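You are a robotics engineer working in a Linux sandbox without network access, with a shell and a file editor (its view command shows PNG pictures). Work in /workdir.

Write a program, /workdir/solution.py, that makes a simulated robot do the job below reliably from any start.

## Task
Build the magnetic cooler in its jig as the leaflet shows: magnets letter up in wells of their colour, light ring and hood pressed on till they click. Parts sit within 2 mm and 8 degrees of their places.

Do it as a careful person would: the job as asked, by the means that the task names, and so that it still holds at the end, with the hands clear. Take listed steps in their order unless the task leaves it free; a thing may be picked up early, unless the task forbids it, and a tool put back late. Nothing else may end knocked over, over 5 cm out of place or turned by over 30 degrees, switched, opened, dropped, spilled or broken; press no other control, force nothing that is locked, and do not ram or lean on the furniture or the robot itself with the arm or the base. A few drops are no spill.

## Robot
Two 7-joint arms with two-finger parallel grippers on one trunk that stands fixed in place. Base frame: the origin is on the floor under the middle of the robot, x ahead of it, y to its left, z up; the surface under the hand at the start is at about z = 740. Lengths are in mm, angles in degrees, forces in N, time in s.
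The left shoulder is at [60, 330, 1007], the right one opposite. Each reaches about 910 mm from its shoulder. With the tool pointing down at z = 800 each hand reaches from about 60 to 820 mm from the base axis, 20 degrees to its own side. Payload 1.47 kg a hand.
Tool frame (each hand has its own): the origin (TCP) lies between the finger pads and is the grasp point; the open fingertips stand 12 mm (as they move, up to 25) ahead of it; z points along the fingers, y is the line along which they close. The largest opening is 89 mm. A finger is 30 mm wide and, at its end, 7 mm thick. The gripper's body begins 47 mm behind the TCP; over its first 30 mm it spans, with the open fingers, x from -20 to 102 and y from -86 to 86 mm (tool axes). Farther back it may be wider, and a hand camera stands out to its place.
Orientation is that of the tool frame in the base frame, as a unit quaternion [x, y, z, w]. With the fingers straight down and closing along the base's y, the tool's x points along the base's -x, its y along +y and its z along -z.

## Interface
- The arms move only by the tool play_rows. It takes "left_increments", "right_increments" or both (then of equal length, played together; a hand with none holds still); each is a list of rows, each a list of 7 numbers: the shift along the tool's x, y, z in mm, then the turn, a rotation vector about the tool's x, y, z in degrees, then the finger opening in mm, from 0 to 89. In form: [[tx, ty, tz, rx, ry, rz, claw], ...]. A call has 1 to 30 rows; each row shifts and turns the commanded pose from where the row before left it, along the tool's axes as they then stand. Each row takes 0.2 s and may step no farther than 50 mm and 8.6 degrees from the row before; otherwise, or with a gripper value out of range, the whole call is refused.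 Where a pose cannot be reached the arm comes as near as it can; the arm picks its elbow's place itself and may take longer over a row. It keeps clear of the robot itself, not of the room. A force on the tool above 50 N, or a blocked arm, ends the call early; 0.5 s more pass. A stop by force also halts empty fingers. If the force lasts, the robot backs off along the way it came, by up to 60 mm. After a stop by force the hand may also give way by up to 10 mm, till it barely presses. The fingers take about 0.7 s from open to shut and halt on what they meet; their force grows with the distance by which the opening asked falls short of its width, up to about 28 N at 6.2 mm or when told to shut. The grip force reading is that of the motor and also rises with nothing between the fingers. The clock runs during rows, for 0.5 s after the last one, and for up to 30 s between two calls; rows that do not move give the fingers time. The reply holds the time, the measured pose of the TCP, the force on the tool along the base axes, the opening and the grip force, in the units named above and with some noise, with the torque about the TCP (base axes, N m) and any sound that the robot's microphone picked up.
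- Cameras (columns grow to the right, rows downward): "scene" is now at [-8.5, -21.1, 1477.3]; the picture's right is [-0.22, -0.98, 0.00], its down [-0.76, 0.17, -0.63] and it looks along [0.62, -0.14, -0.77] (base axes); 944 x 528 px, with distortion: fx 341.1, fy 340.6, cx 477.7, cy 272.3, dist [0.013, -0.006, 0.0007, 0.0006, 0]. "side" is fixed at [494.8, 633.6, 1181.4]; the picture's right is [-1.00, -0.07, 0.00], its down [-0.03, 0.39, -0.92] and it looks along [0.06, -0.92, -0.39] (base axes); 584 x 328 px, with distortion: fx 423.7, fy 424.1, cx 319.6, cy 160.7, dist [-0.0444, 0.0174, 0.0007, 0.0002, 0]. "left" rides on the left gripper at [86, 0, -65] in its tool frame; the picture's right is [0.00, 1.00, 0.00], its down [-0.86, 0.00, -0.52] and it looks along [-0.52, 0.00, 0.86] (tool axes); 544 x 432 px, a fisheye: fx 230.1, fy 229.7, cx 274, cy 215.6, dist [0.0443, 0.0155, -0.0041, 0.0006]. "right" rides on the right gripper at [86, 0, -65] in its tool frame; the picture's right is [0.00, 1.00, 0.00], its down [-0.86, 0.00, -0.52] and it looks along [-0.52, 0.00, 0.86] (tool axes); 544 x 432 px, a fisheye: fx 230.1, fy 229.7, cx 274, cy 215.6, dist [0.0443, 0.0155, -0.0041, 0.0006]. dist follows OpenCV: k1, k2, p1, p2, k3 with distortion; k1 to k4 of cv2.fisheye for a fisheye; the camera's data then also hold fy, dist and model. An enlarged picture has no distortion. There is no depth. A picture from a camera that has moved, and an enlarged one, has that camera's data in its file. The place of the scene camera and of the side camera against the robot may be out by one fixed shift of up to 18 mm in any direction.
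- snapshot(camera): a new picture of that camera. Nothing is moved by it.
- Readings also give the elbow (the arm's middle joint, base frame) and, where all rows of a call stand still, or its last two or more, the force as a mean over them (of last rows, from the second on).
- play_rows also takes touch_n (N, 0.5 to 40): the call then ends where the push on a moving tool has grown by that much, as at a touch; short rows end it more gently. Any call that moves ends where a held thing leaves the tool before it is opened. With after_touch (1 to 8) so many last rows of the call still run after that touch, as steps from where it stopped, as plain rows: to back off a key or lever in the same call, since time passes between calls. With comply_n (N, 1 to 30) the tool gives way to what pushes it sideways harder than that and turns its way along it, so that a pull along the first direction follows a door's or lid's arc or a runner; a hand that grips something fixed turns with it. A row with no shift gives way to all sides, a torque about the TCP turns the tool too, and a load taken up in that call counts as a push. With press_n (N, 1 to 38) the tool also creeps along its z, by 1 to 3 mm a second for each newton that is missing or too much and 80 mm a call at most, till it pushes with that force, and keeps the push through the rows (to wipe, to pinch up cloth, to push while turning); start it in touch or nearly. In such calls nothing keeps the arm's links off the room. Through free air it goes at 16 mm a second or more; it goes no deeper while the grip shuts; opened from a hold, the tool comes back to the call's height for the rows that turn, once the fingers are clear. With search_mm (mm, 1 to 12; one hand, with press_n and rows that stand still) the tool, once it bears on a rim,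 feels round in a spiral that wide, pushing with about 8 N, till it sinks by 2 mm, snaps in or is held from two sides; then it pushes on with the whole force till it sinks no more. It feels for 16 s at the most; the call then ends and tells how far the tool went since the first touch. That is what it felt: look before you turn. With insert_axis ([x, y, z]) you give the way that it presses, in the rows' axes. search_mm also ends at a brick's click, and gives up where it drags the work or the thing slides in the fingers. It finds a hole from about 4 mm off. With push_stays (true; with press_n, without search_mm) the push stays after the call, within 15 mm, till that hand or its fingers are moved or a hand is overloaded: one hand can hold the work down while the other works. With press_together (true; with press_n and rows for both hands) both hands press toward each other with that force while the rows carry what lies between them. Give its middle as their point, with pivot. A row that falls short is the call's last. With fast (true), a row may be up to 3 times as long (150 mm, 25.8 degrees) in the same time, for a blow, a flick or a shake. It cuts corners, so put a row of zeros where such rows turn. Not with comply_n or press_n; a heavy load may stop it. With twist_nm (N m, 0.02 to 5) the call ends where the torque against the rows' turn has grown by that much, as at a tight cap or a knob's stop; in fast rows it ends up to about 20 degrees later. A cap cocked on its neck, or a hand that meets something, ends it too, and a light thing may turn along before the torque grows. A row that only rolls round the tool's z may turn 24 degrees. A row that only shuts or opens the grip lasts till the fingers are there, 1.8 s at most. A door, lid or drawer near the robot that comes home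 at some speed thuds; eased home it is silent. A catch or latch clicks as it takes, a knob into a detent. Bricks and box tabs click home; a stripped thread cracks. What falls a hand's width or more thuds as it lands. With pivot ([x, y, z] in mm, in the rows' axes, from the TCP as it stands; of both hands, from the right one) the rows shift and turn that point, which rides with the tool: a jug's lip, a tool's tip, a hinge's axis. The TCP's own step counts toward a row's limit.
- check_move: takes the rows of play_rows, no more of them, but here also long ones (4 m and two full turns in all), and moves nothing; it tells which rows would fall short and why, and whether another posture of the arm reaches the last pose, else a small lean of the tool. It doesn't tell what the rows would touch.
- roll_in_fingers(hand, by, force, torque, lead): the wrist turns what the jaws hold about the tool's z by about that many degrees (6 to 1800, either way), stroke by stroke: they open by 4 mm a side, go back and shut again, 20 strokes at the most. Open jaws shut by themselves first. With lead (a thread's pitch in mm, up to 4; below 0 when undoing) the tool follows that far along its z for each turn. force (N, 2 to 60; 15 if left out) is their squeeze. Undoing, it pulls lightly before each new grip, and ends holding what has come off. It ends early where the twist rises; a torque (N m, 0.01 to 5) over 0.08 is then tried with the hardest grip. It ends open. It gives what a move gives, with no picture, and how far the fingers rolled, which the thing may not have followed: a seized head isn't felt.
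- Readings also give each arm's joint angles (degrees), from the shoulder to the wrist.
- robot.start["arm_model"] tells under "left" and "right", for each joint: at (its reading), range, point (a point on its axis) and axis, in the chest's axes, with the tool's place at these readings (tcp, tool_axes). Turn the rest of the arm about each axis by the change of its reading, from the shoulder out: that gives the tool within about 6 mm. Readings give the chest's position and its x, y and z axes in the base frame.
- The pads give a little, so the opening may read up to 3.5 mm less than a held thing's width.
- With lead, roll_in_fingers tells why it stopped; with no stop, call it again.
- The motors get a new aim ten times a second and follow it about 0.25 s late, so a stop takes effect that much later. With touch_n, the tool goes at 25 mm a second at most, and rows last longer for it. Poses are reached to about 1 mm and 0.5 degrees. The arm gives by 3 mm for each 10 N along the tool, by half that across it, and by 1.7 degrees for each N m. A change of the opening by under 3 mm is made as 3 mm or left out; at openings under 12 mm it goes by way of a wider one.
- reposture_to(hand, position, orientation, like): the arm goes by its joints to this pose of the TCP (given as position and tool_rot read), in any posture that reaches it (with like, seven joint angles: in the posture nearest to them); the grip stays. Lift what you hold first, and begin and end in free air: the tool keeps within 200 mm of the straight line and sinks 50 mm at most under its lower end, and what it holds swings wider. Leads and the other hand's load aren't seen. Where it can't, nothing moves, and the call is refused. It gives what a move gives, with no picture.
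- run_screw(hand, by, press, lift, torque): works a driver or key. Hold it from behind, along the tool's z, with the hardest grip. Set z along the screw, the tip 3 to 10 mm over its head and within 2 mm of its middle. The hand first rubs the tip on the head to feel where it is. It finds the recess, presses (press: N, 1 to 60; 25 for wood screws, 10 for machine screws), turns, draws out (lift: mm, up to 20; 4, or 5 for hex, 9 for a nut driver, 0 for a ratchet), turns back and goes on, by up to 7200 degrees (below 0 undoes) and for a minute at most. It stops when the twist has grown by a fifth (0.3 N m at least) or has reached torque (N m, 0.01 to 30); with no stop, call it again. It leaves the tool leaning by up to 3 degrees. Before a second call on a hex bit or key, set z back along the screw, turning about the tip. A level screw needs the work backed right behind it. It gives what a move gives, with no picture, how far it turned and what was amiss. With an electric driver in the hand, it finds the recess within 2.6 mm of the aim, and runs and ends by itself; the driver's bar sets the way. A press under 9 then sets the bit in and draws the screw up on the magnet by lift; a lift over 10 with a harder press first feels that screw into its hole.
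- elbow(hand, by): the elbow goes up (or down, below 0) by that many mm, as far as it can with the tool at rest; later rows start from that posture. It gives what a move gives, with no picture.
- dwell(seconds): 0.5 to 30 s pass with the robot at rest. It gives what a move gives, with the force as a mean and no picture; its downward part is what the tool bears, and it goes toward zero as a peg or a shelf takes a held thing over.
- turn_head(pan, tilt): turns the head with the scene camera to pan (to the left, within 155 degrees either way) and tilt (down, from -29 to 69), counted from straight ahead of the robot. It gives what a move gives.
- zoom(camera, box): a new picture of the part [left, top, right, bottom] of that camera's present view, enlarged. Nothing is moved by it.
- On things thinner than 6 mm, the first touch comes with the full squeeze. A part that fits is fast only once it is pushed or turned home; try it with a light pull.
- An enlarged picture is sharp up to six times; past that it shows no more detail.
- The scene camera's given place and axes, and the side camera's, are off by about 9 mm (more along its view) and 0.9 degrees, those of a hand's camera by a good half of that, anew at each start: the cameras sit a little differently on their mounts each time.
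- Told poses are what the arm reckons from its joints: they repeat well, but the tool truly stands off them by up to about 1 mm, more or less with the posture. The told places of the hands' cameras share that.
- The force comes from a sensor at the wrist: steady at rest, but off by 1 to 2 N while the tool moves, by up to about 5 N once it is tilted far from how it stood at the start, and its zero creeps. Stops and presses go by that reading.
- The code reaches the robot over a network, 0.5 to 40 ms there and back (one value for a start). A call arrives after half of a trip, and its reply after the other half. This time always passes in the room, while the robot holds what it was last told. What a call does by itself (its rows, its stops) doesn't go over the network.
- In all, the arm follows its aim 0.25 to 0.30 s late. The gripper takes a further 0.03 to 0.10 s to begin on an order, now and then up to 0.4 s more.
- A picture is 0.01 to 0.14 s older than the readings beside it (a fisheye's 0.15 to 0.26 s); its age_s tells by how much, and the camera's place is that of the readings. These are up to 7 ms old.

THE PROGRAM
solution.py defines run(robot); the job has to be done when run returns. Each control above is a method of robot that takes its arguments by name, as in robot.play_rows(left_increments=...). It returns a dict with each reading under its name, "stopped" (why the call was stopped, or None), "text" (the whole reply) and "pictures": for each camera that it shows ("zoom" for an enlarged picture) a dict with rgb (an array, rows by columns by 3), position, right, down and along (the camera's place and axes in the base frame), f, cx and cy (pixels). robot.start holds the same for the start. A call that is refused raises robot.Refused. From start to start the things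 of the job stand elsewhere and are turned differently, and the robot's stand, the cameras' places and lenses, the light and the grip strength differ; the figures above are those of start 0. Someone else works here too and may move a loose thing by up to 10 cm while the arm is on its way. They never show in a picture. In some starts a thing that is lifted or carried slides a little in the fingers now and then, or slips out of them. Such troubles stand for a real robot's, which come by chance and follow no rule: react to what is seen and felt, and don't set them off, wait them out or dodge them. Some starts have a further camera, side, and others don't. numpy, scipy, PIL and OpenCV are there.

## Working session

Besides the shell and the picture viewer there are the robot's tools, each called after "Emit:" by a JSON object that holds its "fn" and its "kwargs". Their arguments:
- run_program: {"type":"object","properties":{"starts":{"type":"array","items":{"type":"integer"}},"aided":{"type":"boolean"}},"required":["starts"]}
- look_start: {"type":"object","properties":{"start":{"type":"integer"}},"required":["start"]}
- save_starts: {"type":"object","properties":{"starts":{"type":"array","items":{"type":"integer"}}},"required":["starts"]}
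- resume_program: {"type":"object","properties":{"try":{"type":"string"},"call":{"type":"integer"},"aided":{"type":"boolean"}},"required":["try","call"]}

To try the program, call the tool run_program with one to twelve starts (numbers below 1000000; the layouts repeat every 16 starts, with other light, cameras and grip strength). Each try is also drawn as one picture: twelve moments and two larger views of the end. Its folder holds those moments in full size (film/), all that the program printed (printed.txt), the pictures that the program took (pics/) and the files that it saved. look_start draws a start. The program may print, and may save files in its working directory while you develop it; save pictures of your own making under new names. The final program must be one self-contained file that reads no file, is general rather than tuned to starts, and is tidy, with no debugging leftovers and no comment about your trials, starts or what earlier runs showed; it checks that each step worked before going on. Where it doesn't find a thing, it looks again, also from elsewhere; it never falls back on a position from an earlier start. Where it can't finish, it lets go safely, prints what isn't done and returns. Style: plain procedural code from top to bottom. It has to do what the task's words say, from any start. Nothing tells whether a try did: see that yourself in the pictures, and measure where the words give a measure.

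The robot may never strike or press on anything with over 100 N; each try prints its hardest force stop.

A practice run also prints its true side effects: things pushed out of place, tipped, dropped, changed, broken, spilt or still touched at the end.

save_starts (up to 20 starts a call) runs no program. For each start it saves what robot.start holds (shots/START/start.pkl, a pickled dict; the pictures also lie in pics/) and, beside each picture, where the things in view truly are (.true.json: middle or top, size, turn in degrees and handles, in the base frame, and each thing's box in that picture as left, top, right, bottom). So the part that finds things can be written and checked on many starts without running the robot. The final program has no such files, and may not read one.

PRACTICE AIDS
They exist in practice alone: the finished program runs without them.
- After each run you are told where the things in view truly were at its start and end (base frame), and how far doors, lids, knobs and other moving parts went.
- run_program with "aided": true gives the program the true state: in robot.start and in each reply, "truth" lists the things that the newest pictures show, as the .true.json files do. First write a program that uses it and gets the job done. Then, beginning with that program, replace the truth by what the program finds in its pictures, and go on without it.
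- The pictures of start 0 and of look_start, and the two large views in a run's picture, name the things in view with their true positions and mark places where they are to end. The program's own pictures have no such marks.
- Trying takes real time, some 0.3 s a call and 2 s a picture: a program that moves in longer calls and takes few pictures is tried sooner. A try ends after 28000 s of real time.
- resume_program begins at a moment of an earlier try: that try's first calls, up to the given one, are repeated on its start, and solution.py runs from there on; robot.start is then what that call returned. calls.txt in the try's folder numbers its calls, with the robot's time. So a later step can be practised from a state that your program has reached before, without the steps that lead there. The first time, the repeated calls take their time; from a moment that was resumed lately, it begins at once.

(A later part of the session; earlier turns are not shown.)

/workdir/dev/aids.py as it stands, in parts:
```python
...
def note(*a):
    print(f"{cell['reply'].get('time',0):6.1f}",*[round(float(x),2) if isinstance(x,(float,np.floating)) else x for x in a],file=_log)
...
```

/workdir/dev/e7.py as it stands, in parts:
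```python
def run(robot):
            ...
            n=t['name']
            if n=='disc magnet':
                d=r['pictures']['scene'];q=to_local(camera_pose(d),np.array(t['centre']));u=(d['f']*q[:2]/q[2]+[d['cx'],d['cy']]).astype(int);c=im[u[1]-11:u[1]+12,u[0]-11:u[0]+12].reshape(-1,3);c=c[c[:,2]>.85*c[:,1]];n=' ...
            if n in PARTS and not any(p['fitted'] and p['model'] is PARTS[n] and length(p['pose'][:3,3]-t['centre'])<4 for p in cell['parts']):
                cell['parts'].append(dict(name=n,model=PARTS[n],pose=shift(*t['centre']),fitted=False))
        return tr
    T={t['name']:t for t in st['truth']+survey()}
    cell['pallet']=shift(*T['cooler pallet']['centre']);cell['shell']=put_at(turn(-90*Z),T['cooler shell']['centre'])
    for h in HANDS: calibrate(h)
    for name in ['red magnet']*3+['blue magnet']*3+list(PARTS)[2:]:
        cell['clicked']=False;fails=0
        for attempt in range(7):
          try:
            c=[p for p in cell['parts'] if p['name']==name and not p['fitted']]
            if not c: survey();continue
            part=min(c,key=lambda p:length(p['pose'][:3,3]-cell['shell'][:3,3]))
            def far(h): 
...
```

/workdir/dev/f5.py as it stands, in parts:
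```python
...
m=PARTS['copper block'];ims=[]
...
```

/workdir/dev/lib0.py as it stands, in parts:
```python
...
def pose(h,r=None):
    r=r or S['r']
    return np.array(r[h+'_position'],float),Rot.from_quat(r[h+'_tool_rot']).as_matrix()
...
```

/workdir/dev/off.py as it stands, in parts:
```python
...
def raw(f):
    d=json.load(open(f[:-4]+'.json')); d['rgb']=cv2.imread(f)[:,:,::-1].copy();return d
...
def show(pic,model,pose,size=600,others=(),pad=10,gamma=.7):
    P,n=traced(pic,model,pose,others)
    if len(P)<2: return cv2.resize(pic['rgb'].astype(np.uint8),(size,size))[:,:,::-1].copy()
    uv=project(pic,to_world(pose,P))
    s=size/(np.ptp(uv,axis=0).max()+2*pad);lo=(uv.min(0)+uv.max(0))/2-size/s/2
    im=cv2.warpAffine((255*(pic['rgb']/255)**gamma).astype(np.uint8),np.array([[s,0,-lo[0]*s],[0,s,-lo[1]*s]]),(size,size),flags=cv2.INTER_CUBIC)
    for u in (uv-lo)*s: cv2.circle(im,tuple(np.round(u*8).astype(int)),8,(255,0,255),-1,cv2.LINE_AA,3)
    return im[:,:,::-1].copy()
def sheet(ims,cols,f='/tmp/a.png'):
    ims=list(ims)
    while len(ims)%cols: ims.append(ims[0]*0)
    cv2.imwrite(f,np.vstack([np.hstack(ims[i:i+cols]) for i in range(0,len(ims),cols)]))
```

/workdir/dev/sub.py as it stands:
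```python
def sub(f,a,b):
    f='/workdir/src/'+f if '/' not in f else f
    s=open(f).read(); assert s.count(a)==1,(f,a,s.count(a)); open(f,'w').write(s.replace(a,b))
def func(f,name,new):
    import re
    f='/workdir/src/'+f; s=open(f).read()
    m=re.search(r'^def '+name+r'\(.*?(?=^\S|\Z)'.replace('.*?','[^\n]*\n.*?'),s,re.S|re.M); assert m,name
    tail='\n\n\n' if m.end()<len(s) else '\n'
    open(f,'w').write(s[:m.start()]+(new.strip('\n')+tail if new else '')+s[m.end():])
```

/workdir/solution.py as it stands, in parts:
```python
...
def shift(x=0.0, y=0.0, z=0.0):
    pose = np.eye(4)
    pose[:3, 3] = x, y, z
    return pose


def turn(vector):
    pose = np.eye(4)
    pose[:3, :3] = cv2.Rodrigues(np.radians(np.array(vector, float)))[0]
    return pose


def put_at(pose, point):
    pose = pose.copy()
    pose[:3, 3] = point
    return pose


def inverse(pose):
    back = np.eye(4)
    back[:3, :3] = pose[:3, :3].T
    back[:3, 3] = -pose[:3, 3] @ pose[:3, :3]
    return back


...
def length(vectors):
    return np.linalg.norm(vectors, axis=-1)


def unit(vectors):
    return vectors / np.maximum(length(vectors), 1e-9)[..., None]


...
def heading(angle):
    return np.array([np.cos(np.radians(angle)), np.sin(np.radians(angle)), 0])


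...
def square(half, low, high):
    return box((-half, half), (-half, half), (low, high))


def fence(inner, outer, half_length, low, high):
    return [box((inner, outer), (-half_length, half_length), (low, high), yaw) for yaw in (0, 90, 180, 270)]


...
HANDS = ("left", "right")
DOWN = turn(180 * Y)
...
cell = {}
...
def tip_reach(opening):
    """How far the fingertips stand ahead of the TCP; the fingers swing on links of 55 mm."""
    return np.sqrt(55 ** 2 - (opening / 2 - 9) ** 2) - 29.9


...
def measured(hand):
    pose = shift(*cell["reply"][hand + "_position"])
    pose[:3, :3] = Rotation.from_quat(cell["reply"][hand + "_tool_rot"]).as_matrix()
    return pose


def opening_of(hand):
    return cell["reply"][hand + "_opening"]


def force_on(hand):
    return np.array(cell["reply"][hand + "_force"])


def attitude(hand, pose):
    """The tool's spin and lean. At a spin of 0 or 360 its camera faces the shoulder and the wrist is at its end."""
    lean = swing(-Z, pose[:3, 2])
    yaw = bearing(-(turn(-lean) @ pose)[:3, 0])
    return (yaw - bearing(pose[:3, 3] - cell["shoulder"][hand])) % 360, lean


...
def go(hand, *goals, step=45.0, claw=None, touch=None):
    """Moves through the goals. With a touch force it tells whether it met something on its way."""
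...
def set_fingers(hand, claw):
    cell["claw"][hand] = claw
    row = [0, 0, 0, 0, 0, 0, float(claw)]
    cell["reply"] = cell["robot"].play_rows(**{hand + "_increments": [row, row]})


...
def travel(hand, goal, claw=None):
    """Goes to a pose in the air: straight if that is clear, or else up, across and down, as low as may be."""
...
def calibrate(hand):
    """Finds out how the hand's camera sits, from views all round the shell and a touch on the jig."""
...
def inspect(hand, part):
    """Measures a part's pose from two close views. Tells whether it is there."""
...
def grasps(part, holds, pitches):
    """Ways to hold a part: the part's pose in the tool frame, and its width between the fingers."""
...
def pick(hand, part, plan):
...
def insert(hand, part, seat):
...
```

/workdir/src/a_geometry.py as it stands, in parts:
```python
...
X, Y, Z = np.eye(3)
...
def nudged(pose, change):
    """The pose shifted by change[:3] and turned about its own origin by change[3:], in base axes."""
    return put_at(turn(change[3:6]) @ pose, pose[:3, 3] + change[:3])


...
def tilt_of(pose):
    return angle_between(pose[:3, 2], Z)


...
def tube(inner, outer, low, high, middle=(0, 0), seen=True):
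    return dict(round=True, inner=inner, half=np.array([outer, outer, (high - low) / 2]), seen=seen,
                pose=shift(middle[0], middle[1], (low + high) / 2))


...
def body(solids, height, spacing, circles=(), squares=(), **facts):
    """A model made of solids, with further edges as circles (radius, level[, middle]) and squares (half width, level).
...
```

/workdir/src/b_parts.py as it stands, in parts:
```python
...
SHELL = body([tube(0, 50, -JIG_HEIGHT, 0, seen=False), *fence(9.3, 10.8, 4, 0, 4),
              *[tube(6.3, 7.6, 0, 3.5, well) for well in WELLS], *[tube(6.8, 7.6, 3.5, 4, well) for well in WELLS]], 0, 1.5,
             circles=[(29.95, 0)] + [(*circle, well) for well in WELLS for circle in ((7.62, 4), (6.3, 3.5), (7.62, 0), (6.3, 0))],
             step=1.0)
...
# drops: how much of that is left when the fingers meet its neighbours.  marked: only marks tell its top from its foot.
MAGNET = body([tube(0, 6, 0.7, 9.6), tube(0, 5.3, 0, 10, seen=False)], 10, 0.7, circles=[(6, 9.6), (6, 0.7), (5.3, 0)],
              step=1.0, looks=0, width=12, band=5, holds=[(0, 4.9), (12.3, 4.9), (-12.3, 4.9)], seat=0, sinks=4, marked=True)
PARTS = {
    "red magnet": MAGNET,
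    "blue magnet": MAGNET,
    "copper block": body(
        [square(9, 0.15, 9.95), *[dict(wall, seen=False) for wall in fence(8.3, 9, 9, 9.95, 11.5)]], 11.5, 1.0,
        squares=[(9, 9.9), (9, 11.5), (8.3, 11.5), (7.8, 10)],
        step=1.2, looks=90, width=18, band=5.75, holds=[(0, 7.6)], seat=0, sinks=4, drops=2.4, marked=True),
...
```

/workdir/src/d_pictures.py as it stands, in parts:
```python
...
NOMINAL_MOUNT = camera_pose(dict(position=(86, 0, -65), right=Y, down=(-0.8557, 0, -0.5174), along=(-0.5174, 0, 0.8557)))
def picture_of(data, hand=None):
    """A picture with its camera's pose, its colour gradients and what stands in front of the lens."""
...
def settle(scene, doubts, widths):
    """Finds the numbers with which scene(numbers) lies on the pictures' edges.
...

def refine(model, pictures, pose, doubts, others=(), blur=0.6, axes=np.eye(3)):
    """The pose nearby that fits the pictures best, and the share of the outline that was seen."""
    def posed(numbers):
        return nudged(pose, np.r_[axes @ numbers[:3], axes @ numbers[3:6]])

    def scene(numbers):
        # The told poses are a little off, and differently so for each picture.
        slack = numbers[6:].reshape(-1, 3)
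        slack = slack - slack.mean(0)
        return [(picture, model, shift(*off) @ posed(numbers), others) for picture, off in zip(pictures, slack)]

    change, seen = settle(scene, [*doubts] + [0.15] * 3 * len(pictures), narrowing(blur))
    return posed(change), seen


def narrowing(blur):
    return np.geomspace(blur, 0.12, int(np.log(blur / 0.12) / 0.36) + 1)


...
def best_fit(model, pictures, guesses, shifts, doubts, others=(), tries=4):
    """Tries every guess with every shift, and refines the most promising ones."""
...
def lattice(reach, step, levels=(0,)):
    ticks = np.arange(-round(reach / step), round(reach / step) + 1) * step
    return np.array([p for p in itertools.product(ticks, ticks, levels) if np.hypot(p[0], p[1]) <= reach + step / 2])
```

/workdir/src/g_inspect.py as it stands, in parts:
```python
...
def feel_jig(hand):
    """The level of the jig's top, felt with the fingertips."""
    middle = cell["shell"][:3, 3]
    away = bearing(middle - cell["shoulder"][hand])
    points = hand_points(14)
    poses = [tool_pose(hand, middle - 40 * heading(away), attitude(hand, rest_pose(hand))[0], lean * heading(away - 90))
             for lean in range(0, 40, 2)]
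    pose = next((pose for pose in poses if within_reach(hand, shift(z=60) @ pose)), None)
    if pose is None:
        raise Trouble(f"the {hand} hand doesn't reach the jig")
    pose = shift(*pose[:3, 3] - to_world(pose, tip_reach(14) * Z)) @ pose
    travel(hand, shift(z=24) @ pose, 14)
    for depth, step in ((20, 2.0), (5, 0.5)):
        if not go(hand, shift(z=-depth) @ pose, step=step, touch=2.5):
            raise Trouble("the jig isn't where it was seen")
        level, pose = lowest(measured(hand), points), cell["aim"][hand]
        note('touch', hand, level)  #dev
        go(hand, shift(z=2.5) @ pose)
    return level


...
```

View /tmp/a.png

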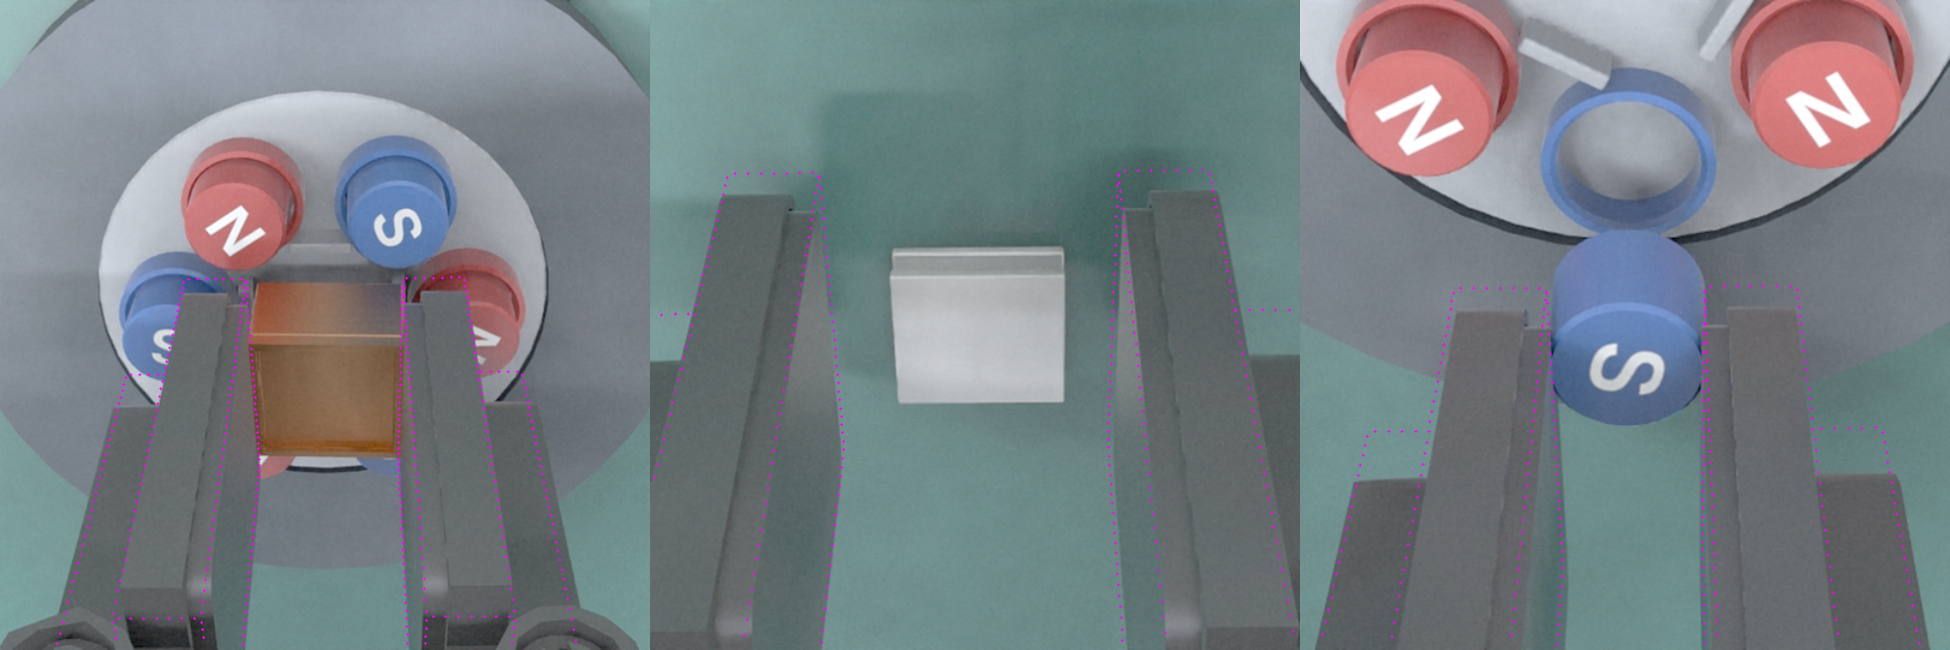

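```bash
cd /workdir; python - <<'E'
import sys;sys.path.insert(0,'dev');from sub import *
sub('b_parts.py','''[square(9, 0.15, 9.95), *[dict(wall, seen=False) for wall in fence(8.3, 9, 9, 9.95, 11.5)]], 11.5, 1.0,
        squares=[(9, 9.9), (9, 11.5), (8.3, 11.5), (7.8, 10)],''','''[square(9, 0.3, 10), *[dict(wall, seen=False) for wall in fence(8.05, 9, 9, 9.9, 11.5)]], 11.5, 1.0,
        squares=[(9, 9.8), (9, 11.5), (8.05, 11.5), (7.75, 10)],''')
sub('d_pictures.py','''        # The told poses are a little off, and differently so for each picture.
        slack = numbers[6:].reshape(-1, 3)
        slack = slack - slack.mean(0)
        return [(picture, model, shift(*off) @ posed(numbers), others) for picture, off in zip(pictures, slack)]

    change, seen = settle(scene, [*doubts] + [0.15] * 3 * len(pictures), narrowing(blur))''','''        # Each picture's told pose is a little off, and the size of a thing tells its distance only roughly.
        slack = numbers[6:].reshape(-1, 4)
        slack = slack[:, :3] - slack[:, :3].mean(0) + slack[:, 3:] * rays
        return [(picture, model, shift(*off) @ posed(numbers), others) for picture, off in zip(pictures, slack)]

    rays = unit(np.array([picture["pose"][:3, 3] - pose[:3, 3] for picture in pictures]))
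    change, seen = settle(scene, [*doubts] + [0.06, 0.06, 0.06, 0.6] * len(pictures), narrowing(blur))''')
s=open('dev/e7.py').read()
open('dev/e9.py','w').write(s[:s.index("    for h in HANDS: calibrate")]+'''    h='left';calibrate(h);S=cell['shell'][:3,3].copy()
    for yaw in(90,180):
      for side in(-1,1):
        o=[]
        for depth in(.6,1.2,2.5,6):
            p=put_at(turn(yaw*Z)@DOWN,S+[side*70,0,tip_reach(0)-depth])
            if depth<1: travel(h,shift(z=20)@p,0)
            go(h,p,step=3);go(h,shift(z=3)@p);q=shift(z=p[2,3]-measured(h)[2,3]+3-.7)@p;go(h,q,step=1.5)
            t=go(h,shift(-side*14)@q,step=.8,touch=2.5);m=measured(h)
            o.append((round(S[2]-m[2,3]+tip_reach(0),1).item(),round(abs(m[0,3]-S[0])-50,2).item(),t,force_on(h)[0].item()))
            go(h,p)
        note('yaw',yaw,side,opening_of(h),o)
    part=min([p for p in cell['parts'] if 'magnet' in p['name']],key=lambda p:length(p['pose'][:3,3]-[475,267,757]))
    for off,lev in((0,6),(0,6.8),(0,7.5),(0,8.2),(11.5,5),(12.5,5),(13.3,5),(14,5),(-12.5,5),(-13.3,5),(-14,5)):
        if not inspect(h,part): break
        sp=attitude(h,cell['aim'][h])[0]
        grip,w=min(grasps(part,[(off,lev)],[0]),key=lambda g:abs(attitude(h,part['pose']@inverse(g[0]))[0]-sp))
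        try: pick(h,part,dict(grip=grip,width=w,slack=3))
        except Trouble as e: note(e)
        note('GRIP',off,lev,'x',part['grip'][0,3],'depth',tip_reach(12)-part['grip'][2,3]+5,opening_of(h),force_on(h))
        cell['held']=None;set_fingers(h,20);go(h,shift(z=20)@cell['aim'][h])
''')
E
cat src/*.py dev/aids.py dev/e9.py > solution.py; cd dev; python f5.py
```

```text
new dz -0.49 tilt 0.28 0.4 seen 0.701 0.67
0.6736452295362585 [550.54 136.95 758.44] 2.0295168214967525 [85.75 -0.78 69.27]
0.47114719562967194 [527.36 -31.25 782.38] 1.4907893574680997 [ 2.64  0.7  23.16]
0.6126839050414278 [526.49 -30.1  772.75] 14.418121961505983 [85.85 -1.38 70.15]
0.7307199086727472 [550.72 137.25 757.22] 0.16071950107021604
0.6742392696224153 [603.5  158.36 758.82] 6.415350054479833
```

Emit:
{"fn": "run_program", "kwargs": {"starts": [2], "aided": true}}

```text
start 2: the program ran to its end; ended at 387 s after 280 calls; force stops 0; side effects: none; picture: runs/017_start2/film.png
truly, at the start (base frame, mm): disc magnet middle [546.0, 44.0, 757.0], turned 60.0 degrees; disc magnet middle [585.0, 215.0, 757.0], turned 63.0 degrees; disc magnet middle [385.0, -103.0, 757.0], turned 51.0 degrees; disc magnet middle [470.0, 169.0, 758.0], turned 92.0 degrees; disc magnet middle [367.0, -51.0, 757.0], turned -178.0 degrees; disc magnet middle [475.0, 267.0, 757.0], turned -163.0 degrees; copper block middle [551.0, 137.0, 758.0], turned -106.0 degrees; cooling tile middle [555.0, 100.0, 762.0], turned -90.0 degrees; heat sink middle [447.0, -300.0, 762.0], turned 178.0 degrees; ring fan middle [486.0, -169.0, 756.0], turned 48.0 degrees; light ring middle [357.0, -199.0, 758.0], turned -127.0 degrees; grille hood middle [548.0, -316.0, 766.0], turned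 70.0 degrees; cooler shell middle [525.0, -30.0, 764.0], turned -90.0 degrees; cooler pallet middle [485.0, -30.0, 752.0], turned -90.0 degrees; green-sealed box middle [598.0, 435.0, 807.0], turned -90.0 degrees; red-sealed box middle [656.0, 433.0, 807.0], turned -90.0 degrees
truly, at the end (base frame, mm): disc magnet middle [546.0, 44.0, 757.0], turned 60.0 degrees; disc magnet middle [585.0, 215.0, 757.0], turned 63.0 degrees; disc magnet middle [385.0, -103.0, 757.0], turned 51.0 degrees; disc magnet middle [470.0, 169.0, 758.0], turned 92.0 degrees; disc magnet middle [367.0, -51.0, 757.0], turned -178.0 degrees; disc magnet middle [475.0, 267.0, 757.0], turned -154.0 degrees; copper block middle [551.0, 137.0, 758.0], turned -106.0 degrees; cooling tile middle [555.0, 100.0, 762.0], turned -90.0 degrees; heat sink middle [447.0, -300.0, 762.0], turned 178.0 degrees; ring fan middle [486.0, -169.0, 756.0], turned 48.0 degrees; light ring middle [357.0, -199.0, 758.0], turned -127.0 degrees; grille hood middle [548.0, -316.0, 766.0], turned 70.0 degrees; green-sealed box middle [598.0, 435.0, 807.0], turned -90.0 degrees; red-sealed box middle [656.0, 433.0, 807.0], turned -90.0 degrees; ribbed foam stand middle [685.0, 435.0, 757.0], turned -90.0 degrees; blue-sealed box middle [714.0, 435.0, 807.0], turned -90.0 degrees
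```

```bash
cd /workdir; grep -E "yaw|GRIP|inspect" runs/017_start2/log.txt | cut -c1-170
```

```text
  77.4 yaw 90 -1 0.0 [(1.1, 5.78, False, 0.0), (1.6, 5.38, False, -0.2), (3.1, 4.98, False, 0.3), (7.3, 6.18, True, -1.1)]
 117.4 yaw 90 1 0.0 [(1.9, 5.42, False, 0.3), (0.9, 5.82, False, 0.1), (2.9, 5.82, False, 0.0), (7.0, 6.82, True, 0.8)]
 157.2 yaw 180 -1 0.0 [(0.8, 5.78, False, -0.1), (1.3, 5.38, False, 0.2), (3.5, 5.78, False, 0.0), (7.1, 14.68, True, -0.5)]
 195.2 yaw 180 1 0.0 [(1.6, 5.22, False, 0.6), (2.5, 5.72, False, 0.2), (3.8, 5.72, False, -0.1), (7.5, 15.32, True, 1.5)]
 200.8 inspect left blue magnet [0.84] [475.43 267.25 761.92] 0.24 TRUE disc magnet [475.0, 267.0, 757.0] T0 Y-163.0 [752.0, 762.0]
 209.8 GRIP 0 6 x 0.52 depth 3.34 8.3 [ 0.4 -0.5  0.3]
 217.6 inspect left blue magnet [0.86] [474.71 267.14 761.1 ] 0.14 TRUE disc magnet [475.0, 267.0, 757.0] T0 Y-163.0 [752.0, 762.0]
 228.6 GRIP 0 6.8 x 0.17 depth 3.22 7.7 [ 0.2 -0.1  0. ]
 237.1 inspect left blue magnet [0.88] [474.75 267.32 760.94] 0.28 TRUE disc magnet [475.0, 267.0, 757.0] T0 Y-163.0 [752.0, 762.0]
 247.1 GRIP 0 7.5 x -0.34 depth 2.96 9.0 [ 0.  -0.2  0.1]
 253.3 inspect left blue magnet [0.9] [474.8  267.21 760.52] 0.34 TRUE disc magnet [475.0, 267.0, 757.0] T0 Y-163.0 [752.0, 762.0]
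 263.3 GRIP 0 8.2 x -0.06 depth 1.83 9.0 [ 0.1 -0.1  0.3]
 269.9 inspect left blue magnet [0.89] [474.61 267.57 761.79] 0.48 TRUE disc magnet [475.0, 267.0, 757.0] T0 Y-163.0 [752.0, 762.0]
 278.7 GRIP 11.5 5 x 11.84 depth 4.74 7.0 [-0.1 -0.4  0. ]
 284.8 inspect left blue magnet [0.88] [474.63 266.94 760.44] 0.29 TRUE disc magnet [475.0, 267.0, 757.0] T0 Y-163.0 [752.0, 762.0]
 295.5 GRIP 12.5 5 x 13.31 depth 5.58 7.0 [-0.5 -0.2  1.2]
 302.7 inspect left blue magnet [0.88] [474.96 267.78 760.96] 0.28 TRUE disc magnet [475.0, 268.0, 757.0] T0 Y-162.0 [752.0, 762.0]
 313.0 GRIP 13.3 5 x 13.25 depth 5.4 6.7 [ 0.5 -0.1  2.7]
 319.2 inspect left blue magnet [0.88] [475.85 268.24 761.07] 0.22 TRUE disc magnet [476.0, 268.0, 757.0] T0 Y-159.0 [752.0, 762.0]
 327.8 GRIP 14 5 x 14.55 depth 5.0 7.0 [ 0.  -0.4  1.4]
 334.2 inspect left blue magnet [0.79] [476.33 267.89 760.56] 0.2 TRUE disc magnet [476.0, 268.0, 757.0] T0 Y-159.0 [752.0, 762.0]
 343.9 GRIP -12.5 5 x -13.26 depth 4.77 7.7 [0.1 0.1 2.5]
 350.2 inspect left blue magnet [0.9] [475.5  267.12 761.  ] 0.24 TRUE disc magnet [476.0, 267.0, 757.0] T0 Y-154.0 [752.0, 762.0]
 362.0 GRIP -13.3 5 x -13.44 depth 5.25 8.0 [-0.5 -0.3  2.3]
 370.1 inspect left blue magnet [0.88] [475.37 266.96 760.95] 0.18 TRUE disc magnet [475.0, 267.0, 757.0] T0 Y-154.0 [752.0, 762.0]
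 384.4 GRIP -14 5 x -13.36 depth 4.64 7.7 [ 0.1 -1.   1.9]
```

```bash
cd /workdir; sed -n 11,16p runs/017_start2/log.txt; sed -n 16,26p runs/017_start2/calls.txt; grep touch runs/011_start2/log.txt; ls runs/017_start2 | grep -v jpg; sed -n 16,26p runs/012_start2/calls.txt
```

```text
  26.5 cal left 0.77
  26.5 mount left [ 3.31 -0.98 -5.04 -0.52 -0.13  0.45 -0.02 -0.05 -0.05 -0.02  0.    0.04] 1.97
  32.2 touch left 767.4
  35.7 touch left 767.5
  36.6 mount left [ 3.32  1.01 -8.34 -0.52 -0.13  0.44 -0.    0.   -0.   -0.01  0.    0.  ] 1.96
  77.4 yaw 90 -1 0.0 [(1.1, 5.78, False, 0.0), (1.6, 5.38, False, -0.2), (3.1, 4.98, False, 0.3), (7.3, 6.18, True, -1.1)]
16 26.8 s zoom
17 29.1 s play_rows
18 32.2 s play_rows
19 33.1 s play_rows
20 35.7 s play_rows
21 36.6 s play_rows
22 37.9 s play_rows
23 39.9 s play_rows
24 41.1 s play_rows
25 43.2 s play_rows
26 44.2 s play_rows
  32.2 touch left 767.6
calls.txt
film
film.png
log.txt
pics
printed.txt
solution.py
16 27.4 s zoom
17 29.8 s play_rows
18 33.2 s play_rows
19 34.2 s play_rows
20 36.8 s play_rows
21 37.7 s play_rows
22 39.0 s play_rows
23 42.4 s play_rows
24 46.6 s play_rows
25 46.9 s zoom
26 48.6 s play_rows
```

```bash
cd /workdir; python - <<'E'
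import sys;sys.path.insert(0,'dev');from sub import *
sub('g_inspect.py','middle - 40 * heading(away)','middle - 47 * heading(away)')
s=open('dev/e9.py').read()
s=s[:s.index("    for yaw in(90,180)")]+'''    for name,P,tests in(('magnet',[475,267,757],((0,6,0),(0,6.8,0),(0,7.5,0),(11.5,5,0),(12.5,5,0),(13.3,5,0),(14,5,0),(-12.5,5,0),(-13.5,5,0))),('block',[551,137,758],((0,7.2,0),(0,8,0),(0,8.6,0),(0,9.2,0))),('tile',[555,100,762],((0,0,0),(0,.6,0),(0,1.2,0)))):
      part=min([p for p in cell['parts'] if name in p['name']],key=lambda p:length(p['pose'][:3,3]-P))
      for off,lev,_ in tests:
        if not inspect(h,part): break
        sp=attitude(h,cell['aim'][h])[0]
        grip,w=min(grasps(part,[(off,lev)],[0]),key=lambda g:abs(attitude(h,part['pose']@inverse(g[0]))[0]-sp))
        try: pick(h,part,dict(grip=grip,width=w,slack=3))
        except Trouble as e: note(e)
        a=(opening_of(h),cell['reply'][h+'_grip_force'],force_on(h)[2].item());set_fingers(h,w-7)
        note('GRIP',name,off,lev,'x',part['grip'][0,3],'depth',tip_reach(w)-part['grip'][2,3]+part['model']['height']/2,'tip level',measured(h)[2,3]-tip_reach(w),a,opening_of(h),cell['reply'][h+'_grip_force'],force_on(h)[2])
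        cell['held']=None;set_fingers(h,w+8);go(h,shift(z=20)@cell['aim'][h])
'''
open('dev/e9.py','w').write(s)
E
cat src/*.py dev/aids.py dev/e9.py > solution.py
```

```text
(no output)
```

Emit:
{"fn": "run_program", "kwargs": {"starts": [2], "aided": true}}

```text
start 2: the program crashed; ended at 223 s after 178 calls; force stops 0; side effects: none; picture: runs/018_start2/film.png
truly, at the start (base frame, mm): disc magnet middle [546.0, 44.0, 757.0], turned 60.0 degrees; disc magnet middle [585.0, 215.0, 757.0], turned 63.0 degrees; disc magnet middle [385.0, -103.0, 757.0], turned 51.0 degrees; disc magnet middle [470.0, 169.0, 758.0], turned 92.0 degrees; disc magnet middle [367.0, -51.0, 757.0], turned -178.0 degrees; disc magnet middle [475.0, 267.0, 757.0], turned -163.0 degrees; copper block middle [551.0, 137.0, 758.0], turned -106.0 degrees; cooling tile middle [555.0, 100.0, 762.0], turned -90.0 degrees; heat sink middle [447.0, -300.0, 762.0], turned 178.0 degrees; ring fan middle [486.0, -169.0, 756.0], turned 48.0 degrees; light ring middle [357.0, -199.0, 758.0], turned -127.0 degrees; grille hood middle [548.0, -316.0, 766.0], turned 70.0 degrees; cooler shell middle [525.0, -30.0, 764.0], turned -90.0 degrees; cooler pallet middle [485.0, -30.0, 752.0], turned -90.0 degrees; green-sealed box middle [598.0, 435.0, 807.0], turned -90.0 degrees; red-sealed box middle [656.0, 433.0, 807.0], turned -90.0 degrees
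truly, at the end (base frame, mm): disc magnet middle [546.0, 44.0, 757.0], turned 60.0 degrees; disc magnet middle [585.0, 215.0, 757.0], turned 63.0 degrees; disc magnet middle [385.0, -103.0, 757.0], turned 51.0 degrees; disc magnet middle [470.0, 169.0, 758.0], turned 92.0 degrees; disc magnet middle [367.0, -51.0, 757.0], turned -178.0 degrees; disc magnet middle [473.0, 266.0, 757.0], turned -162.0 degrees; copper block middle [551.0, 137.0, 758.0], turned -106.0 degrees; cooling tile middle [555.0, 100.0, 762.0], turned -90.0 degrees; heat sink middle [447.0, -300.0, 762.0], turned 178.0 degrees; ring fan middle [486.0, -169.0, 756.0], turned 48.0 degrees; light ring middle [357.0, -199.0, 758.0], turned -127.0 degrees; grille hood middle [548.0, -316.0, 766.0], turned 70.0 degrees; cooler shell middle [525.0, -30.0, 764.0], turned -90.0 degrees; cooler pallet middle [485.0, -30.0, 752.0], turned -90.0 degrees; cooler leaflet middle [788.0, 9.0, 873.0], turned -95.0 degrees; green-sealed box middle [598.0, 435.0, 807.0], turned -90.0 degrees
Traceback (most recent call last):
  File "solution.py", line 1139, in run
    if not inspect(h,part): break
           ~~~~~~~^^^^^^^^
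  File "solution.py", line 842, in inspect
    pose, _ = refine(model, pictures, right_way_up(hand, part, pose, pictures), doubts, others)
                                      ~~~~~~~~~~~~^^^^^^^^^^^^^^^^^^^^^^^^^^^^
  File "solution.py", line 818, in right_way_up
    raise Trouble(f"can't see which way up the {part['name']} lies")
<run_path>.Trouble: can't see which way up the copper block lies
```

```bash
cd /workdir; grep -E "touch|GRIP|inspect" runs/018_start2/log.txt | sed 's/TRUE.*//' | cut -c1-170
```

```text
  33.8 touch left 763.64
  37.3 touch left 763.74
  46.6 inspect left blue magnet [0.84] [474.51 267.   757.69] 0.17 
  58.5 GRIP magnet 0 6 x -0.32 depth 4.21 tip level 758.58 (12.2, 18.0, 0.2) 11.5 27.8 0.1
  66.9 inspect left blue magnet [0.84] [474.88 266.72 757.78] 0.36 
  79.2 GRIP magnet 0 6.8 x -0.64 depth 3.5 tip level 759.18 (12.2, 17.5, 0.0) 12.2 27.5 0.0
  87.4 inspect left blue magnet [0.87] [474.23 266.15 757.01] 0.29 
  98.9 GRIP magnet 0 7.5 x -0.07 depth 2.33 tip level 759.88 (11.5, 15.9, 0.3) 11.5 27.8 0.2
 105.1 inspect left blue magnet [0.9] [474.31 266.95 757.65] 0.2 
 116.7 GRIP magnet 11.5 5 x 12.09 depth 4.7 tip level 757.98 (12.2, 17.6, 0.0) 12.2 27.7 -0.1
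 122.9 inspect left blue magnet [0.9] [473.7  266.74 756.83] 0.23 
 135.0 GRIP magnet 12.5 5 x 12.89 depth 5.57 tip level 756.28 (12.2, 16.7, -0.1) 12.2 28.0 0.1
 141.1 inspect left blue magnet [0.85] [474.07 267.45 758.  ] 0.19 
 152.2 GRIP magnet 13.3 5 x 13.59 depth 5.28 tip level 757.78 (12.2, 17.1, 0.2) 12.2 27.6 0.3
 158.7 inspect left blue magnet [0.89] [473.85 266.84 757.16] 0.15 
 168.4 GRIP magnet 14 5 x 13.94 depth 4.73 tip level 757.48 (12.2, 16.8, 0.1) 12.2 27.9 0.2
 174.5 inspect left blue magnet [0.88] [473.02 266.85 757.11] 0.14 
 186.9 GRIP magnet -12.5 5 x -12.85 depth 4.81 tip level 757.38 (11.5, 18.6, 2.8) 11.5 27.2 0.3
 194.9 inspect left blue magnet [0.91] [472.42 266.3  757.03] 0.2 
 206.3 GRIP magnet -13.5 5 x -13.11 depth 5.24 tip level 756.68 (12.2, 16.8, 0.3) 12.2 27.9 0.5
 213.4 inspect left copper block [0.66] [550.75 137.23 757.95] 0.38 
```

```bash
cd /workdir/dev; cat >> off.py <<'E'
import re
def load(run,start=None):
    d=glob.glob(f'/workdir/runs/{run:03d}_start{"*" if start is None else start}')[0];L=open(d+'/log.txt').read().split('\n')
    for l in L:
        m=re.search(r'mount (\w+) \[(.*)\]',l)
        if m: cell['mount'][m[1]]=NOMINAL_MOUNT@nudged(np.eye(4),np.array(m[2].split(),float))
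    T=np.array([float(l.split()[1]) for l in open(d+'/calls.txt') if 'zoom' in l]);F=sorted(glob.glob(d+'/pics/*zoom.png'),key=lambda f:int(f.split('/')[-1].split('_')[0]))
    def pic(t,h,k=0,o=88):
        cell['reply'][h+'_opening']=o;return picture_of(raw(F[np.searchsorted(T,t)+k]),h)
    return L,pic
E
cat > f8.py <<'E'
from off import *
for run in(18,12):
  L,pic=load(run)
  for l in L:
    m=re.search(r'([\d.]+) inspect (\w+) (\w+ \w+) \[.*?\] \[(.*?)\].*Y(\S+)',l)
    if not m: continue
    P=np.array(m[4].split(),float);mod=PARTS[m[3]];o=[]
    for k in(-1,0):
        pose,seen=best_fit(mod,[pic(float(m[1]),m[2],k)],[put_at(turn(float(m[5])*Z),P)],lattice(1.5,.5),(5,5,5,.01,.01,2),tries=2);o.append(pose[:3,3]-P*[1,1,0])
    print(run,m[2][0],m[3],P[2],*o)
E
python f8.py
```

```text
18 l blue magnet 757.69 [ -0.28   0.06 748.28] [ -0.6   -0.26 756.51]
18 l blue magnet 757.78 [ -0.46   0.27 748.55] [ -0.39  -0.5  756.63]
18 l blue magnet 757.01 [ -0.29  -0.02 748.41] [ -0.12  -0.2  756.59]
18 l blue magnet 757.65 [ -0.16  -0.27 752.8 ] [ -0.04  -0.64 756.59]
18 l blue magnet 756.83 [ -0.37  -0.26 748.46] [  0.09  -0.05 756.67]
18 l blue magnet 758.0 [ -0.18  -0.37 752.69] [  0.62  -1.   756.06]
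18 l blue magnet 757.16 [ -0.11  -0.41 752.73] [  0.31  -0.62 756.03]
18 l blue magnet 757.11 [ -0.12  -0.36 752.51] [  0.42  -0.75 755.69]
18 l blue magnet 757.03 [ -0.02  -0.41 752.86] [  0.16  -0.5  756.16]
18 l copper block 757.95 [ -0.19  -0.04 757.39] [  0.14   0.14 758.1 ]
12 r red magnet 756.86 [  0.37  -0.13 752.53] [  0.17  -0.15 756.57]
12 r red magnet 769.13 [  0.05   0.04 768.69] [  0.3   -0.24 768.73]
12 r red magnet 757.2 [  0.34   0.04 752.92] [  0.43  -0.34 756.59]
12 r red magnet 769.18 [  0.16   0.16 769.18] [  0.07  -0.23 768.93]
12 r red magnet 757.14 [  0.28   0.39 748.59] [  0.36  -0.37 756.53]
12 r red magnet 769.22 [ -0.02  -0.13 769.81] [  0.13   0.05 769.01]
12 r blue magnet 758.29 [  0.18   0.32 749.76] [  0.35  -0.25 757.75]
12 r blue magnet 769.71 [  0.11   0.14 769.36] [  0.37  -0.27 769.2 ]
12 l blue magnet 757.55 [  0.38   0.03 747.55] [  0.05   0.58 756.89]
12 l blue magnet 770.81 [ -0.35   0.25 765.34] [ -0.57  -0.35 769.96]
12 l blue magnet 757.44 [ -0.18  -0.08 748.71] [ -0.2   -0.35 756.83]
12 l blue magnet 769.71 [ -0.12   0.07 769.66] [ -0.18  -0.29 769.31]
12 l copper block 758.49 [  0.15   0.04 758.25] [  0.2    0.03 758.52]
12 l copper block 773.44 [ -1.66  -0.67 778.08] [ -2.13   0.07 771.88]
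12 l cooling tile 762.41 [  0.04   0.11 762.06] [  0.08  -0.05 762.66]
12 l cooling tile 754.23 [ -0.05  -0.09 754.02] [  0.03   0.12 754.23]
12 l cooling tile 754.08 [  0.03   0.25 753.83] [  0.06  -0.21 754.23]
12 l cooling tile 754.4 [  0.15  -0.2  754.15] [ -0.15   0.55 753.96]
12 l cooling tile 753.89 [  0.01  -0.06 753.87] [ -0.04   0.11 753.82]
12 l cooling tile 754.05 [  0.14  -0.06 754.44] [ -0.16   0.26 753.65]
12 l cooling tile 754.39 [  0.12   0.28 753.91] [ -0.21  -0.26 754.35]
12 l light ring 757.94 [  0.28  -0.14 757.96] [ -0.24   0.2  757.83]
12 l light ring 771.24 [  0.24  -0.32 771.21] [ -0.25   0.41 771.08]
```

```bash
cd /workdir/dev; cat > f8.py <<'E'
from off import *
import off,inspect as I
D=[]
for run in(18,12):
  L,pic=load(run)
  for l in L:
    m=re.search(r'([\d.]+) inspect (\w+) (\w+ \w+) \[.*?\] \[(.*?)\].*T0 Y(\S+) \[(.*),',l)
    if m and 'magnet' in m[3]: D.append((put_at(np.eye(4),[*np.array(m[4].split(),float)[:2],float(m[6])+5]),[pic(float(m[1]),m[2],k) for k in(-1,0)]))
src=open('../src/d_pictures.py').read();src=src[src.index('def refine'):src.index('def narrowing')]
for circ in([(6,9.6),(6,.7),(5.3,0)],[(5.6,10),(6,9.6),(6,.7),(5.3,0)],[(5.6,10),(5.98,9.6),(5.98,.8),(5.3,0)]):
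  mod=body([tube(0,5.95,.7,9.6),tube(0,5.3,0,10,seen=False)],10,.7,circles=circ)
  for k in(0,1):
      R=np.array([refine(mod,p[k:k+1],g,(5,5,5,.1,.1,2))[0][2,3]-g[2,3] for g,p in D]);print(' single',k,R.mean().round(2),R.std().round(2))
  for sl in('0.06, 0.06, 0.06, 0.6','0.06, 0.06, 0.06, 0.2','0.15,0.15,0.15,0.1'):
    exec(src.replace('0.06, 0.06, 0.06, 0.6',sl),off.__dict__)
    R=np.array([(lambda f:[f[0][2,3]-g[2,3],tilt_of(f[0]),f[1]])(off.refine(mod,p,g,(5,5,5,20,20,20))) for g,p in D]);print(len(circ),sl,R.mean(0),R.std(0))
E
python f8.py
```

```text
 single 0 -4.76 3.45
 single 1 -0.06 0.51
3 0.06, 0.06, 0.06, 0.6 [0.36 1.03 0.81] [0.35 2.68 0.1 ]
3 0.06, 0.06, 0.06, 0.2 [0.32 1.04 0.8 ] [0.36 2.7  0.1 ]
3 0.15,0.15,0.15,0.1 [0.26 0.93 0.82] [0.26 2.76 0.09]
 single 0 0.87 1.44
 single 1 0.55 0.41
4 0.06, 0.06, 0.06, 0.6 [0.53 0.41 0.81] [0.42 0.35 0.05]
4 0.06, 0.06, 0.06, 0.2 [0.51 0.37 0.81] [0.38 0.28 0.05]
4 0.15,0.15,0.15,0.1 [0.46 0.34 0.82] [0.29 0.29 0.05]
 single 0 0.84 0.95
 single 1 0.9 0.39
4 0.06, 0.06, 0.06, 0.6 [0.54 0.46 0.82] [0.42 0.37 0.05]
4 0.06, 0.06, 0.06, 0.2 [0.56 0.44 0.81] [0.38 0.35 0.05]
4 0.15,0.15,0.15,0.1 [0.63 0.39 0.82] [0.29 0.36 0.05]
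```

```bash
cd /workdir/dev; python - <<'E'
from sub import *
sub('d_pictures.py','''        # Each picture's told pose is a little off, and the size of a thing tells its distance only roughly.
        slack = numbers[6:].reshape(-1, 4)
        slack = slack[:, :3] - slack[:, :3].mean(0) + slack[:, 3:] * rays
''','''        # The told poses are a little off, and differently so for each picture.
        slack = numbers[6:].reshape(-1, 3)
        slack = slack - slack.mean(0)
''')
sub('d_pictures.py','''    rays = unit(np.array([picture["pose"][:3, 3] - pose[:3, 3] for picture in pictures]))
    change, seen = settle(scene, [*doubts] + [0.06, 0.06, 0.06, 0.6] * len(pictures), narrowing(blur))''','''    change, seen = settle(scene, [*doubts] + [0.15] * 3 * len(pictures), narrowing(blur))''')
s=open('f8.py').read();s=s[:s.index('src=')]+'''
for c,b in itertools.product((.3,.35,.4,.5),(.5,.7)):
  mod=body([tube(0,6,b,10-c),tube(0,6-b,0,10,seen=False)],10,.7,circles=[(6-c,10),(6,10-c),(6,b),(6-b,0)]);o=[]
  for k in(0,1):
      R=np.array([refine(mod,p[k:k+1],g,(5,5,5,.1,.1,2))[0][2,3]-g[2,3] for g,p in D]);o+=[np.median(R),R.std()]
  R=np.array([(lambda f:[f[0][2,3]-g[2,3],tilt_of(f[0]),f[1]])(off.refine(mod,p,g,(5,5,5,20,20,20))) for g,p in D]);print(c,b,np.array(o),R.mean(0),R.std(0))
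''';open('f8.py','w').write(s)
E
python f8.py
```

```text
0.3 0.5 [-0.67  1.03 -0.5   0.5 ] [-0.22  0.58  0.75] [0.3  0.55 0.05]
0.3 0.7 [-0.67  1.03 -0.27  0.43] [-0.16  0.54  0.75] [0.26 0.63 0.05]
0.35 0.5 [-0.06  0.95 -0.21  0.52] [0.04 0.48 0.8 ] [0.3  0.2  0.05]
0.35 0.7 [-0.06  0.95  0.12  0.4 ] [0.11 0.3  0.8 ] [0.28 0.18 0.05]
0.4 0.5 [0.49 1.44 0.02 0.53] [0.33 0.63 0.82] [0.29 0.16 0.05]
0.4 0.7 [0.49 1.44 0.39 0.38] [0.4  0.36 0.82] [0.28 0.3  0.05]
0.5 0.5 [1.62 1.45 0.47 0.58] [0.89 0.97 0.75] [0.29 0.26 0.04]
0.5 0.7 [1.62 1.45 0.84 0.38] [0.95 0.71 0.76] [0.28 0.48 0.04]
```

```bash
cd /workdir/dev; python - <<'E'
from sub import *
sub('b_parts.py','''body([tube(0, 6, 0.7, 9.6), tube(0, 5.3, 0, 10, seen=False)], 10, 0.7, circles=[(6, 9.6), (6, 0.7), (5.3, 0)],''','''body([tube(0, 6, 0.7, 9.65), tube(0, 5.3, 0, 10, seen=False)], 10, 0.7,
              circles=[(5.65, 10), (6, 9.65), (6, 0.7), (5.3, 0)],''')
E
cat > f9.py <<'E'
from off import *
L,pic=load(18);ims=[]
for t in(16,22):
    p=pic(t,'left');pose,seen=best_fit(SHELL,[p],[put_at(turn(-90*Z),[525,-30,764])],lattice(3,1),(5,5,5,.1,.1,2));print(pose[:3,3],seen)
    ims.append(show(p,SHELL,pose,1400,gamma=1)[250:1150,230:1170])
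sheet(ims,2)
E
python f9.py
```

```text
[524.69 -29.56 763.66] 0.7840011963400276
[524.82 -29.6  763.74] 0.7601069646542837
```

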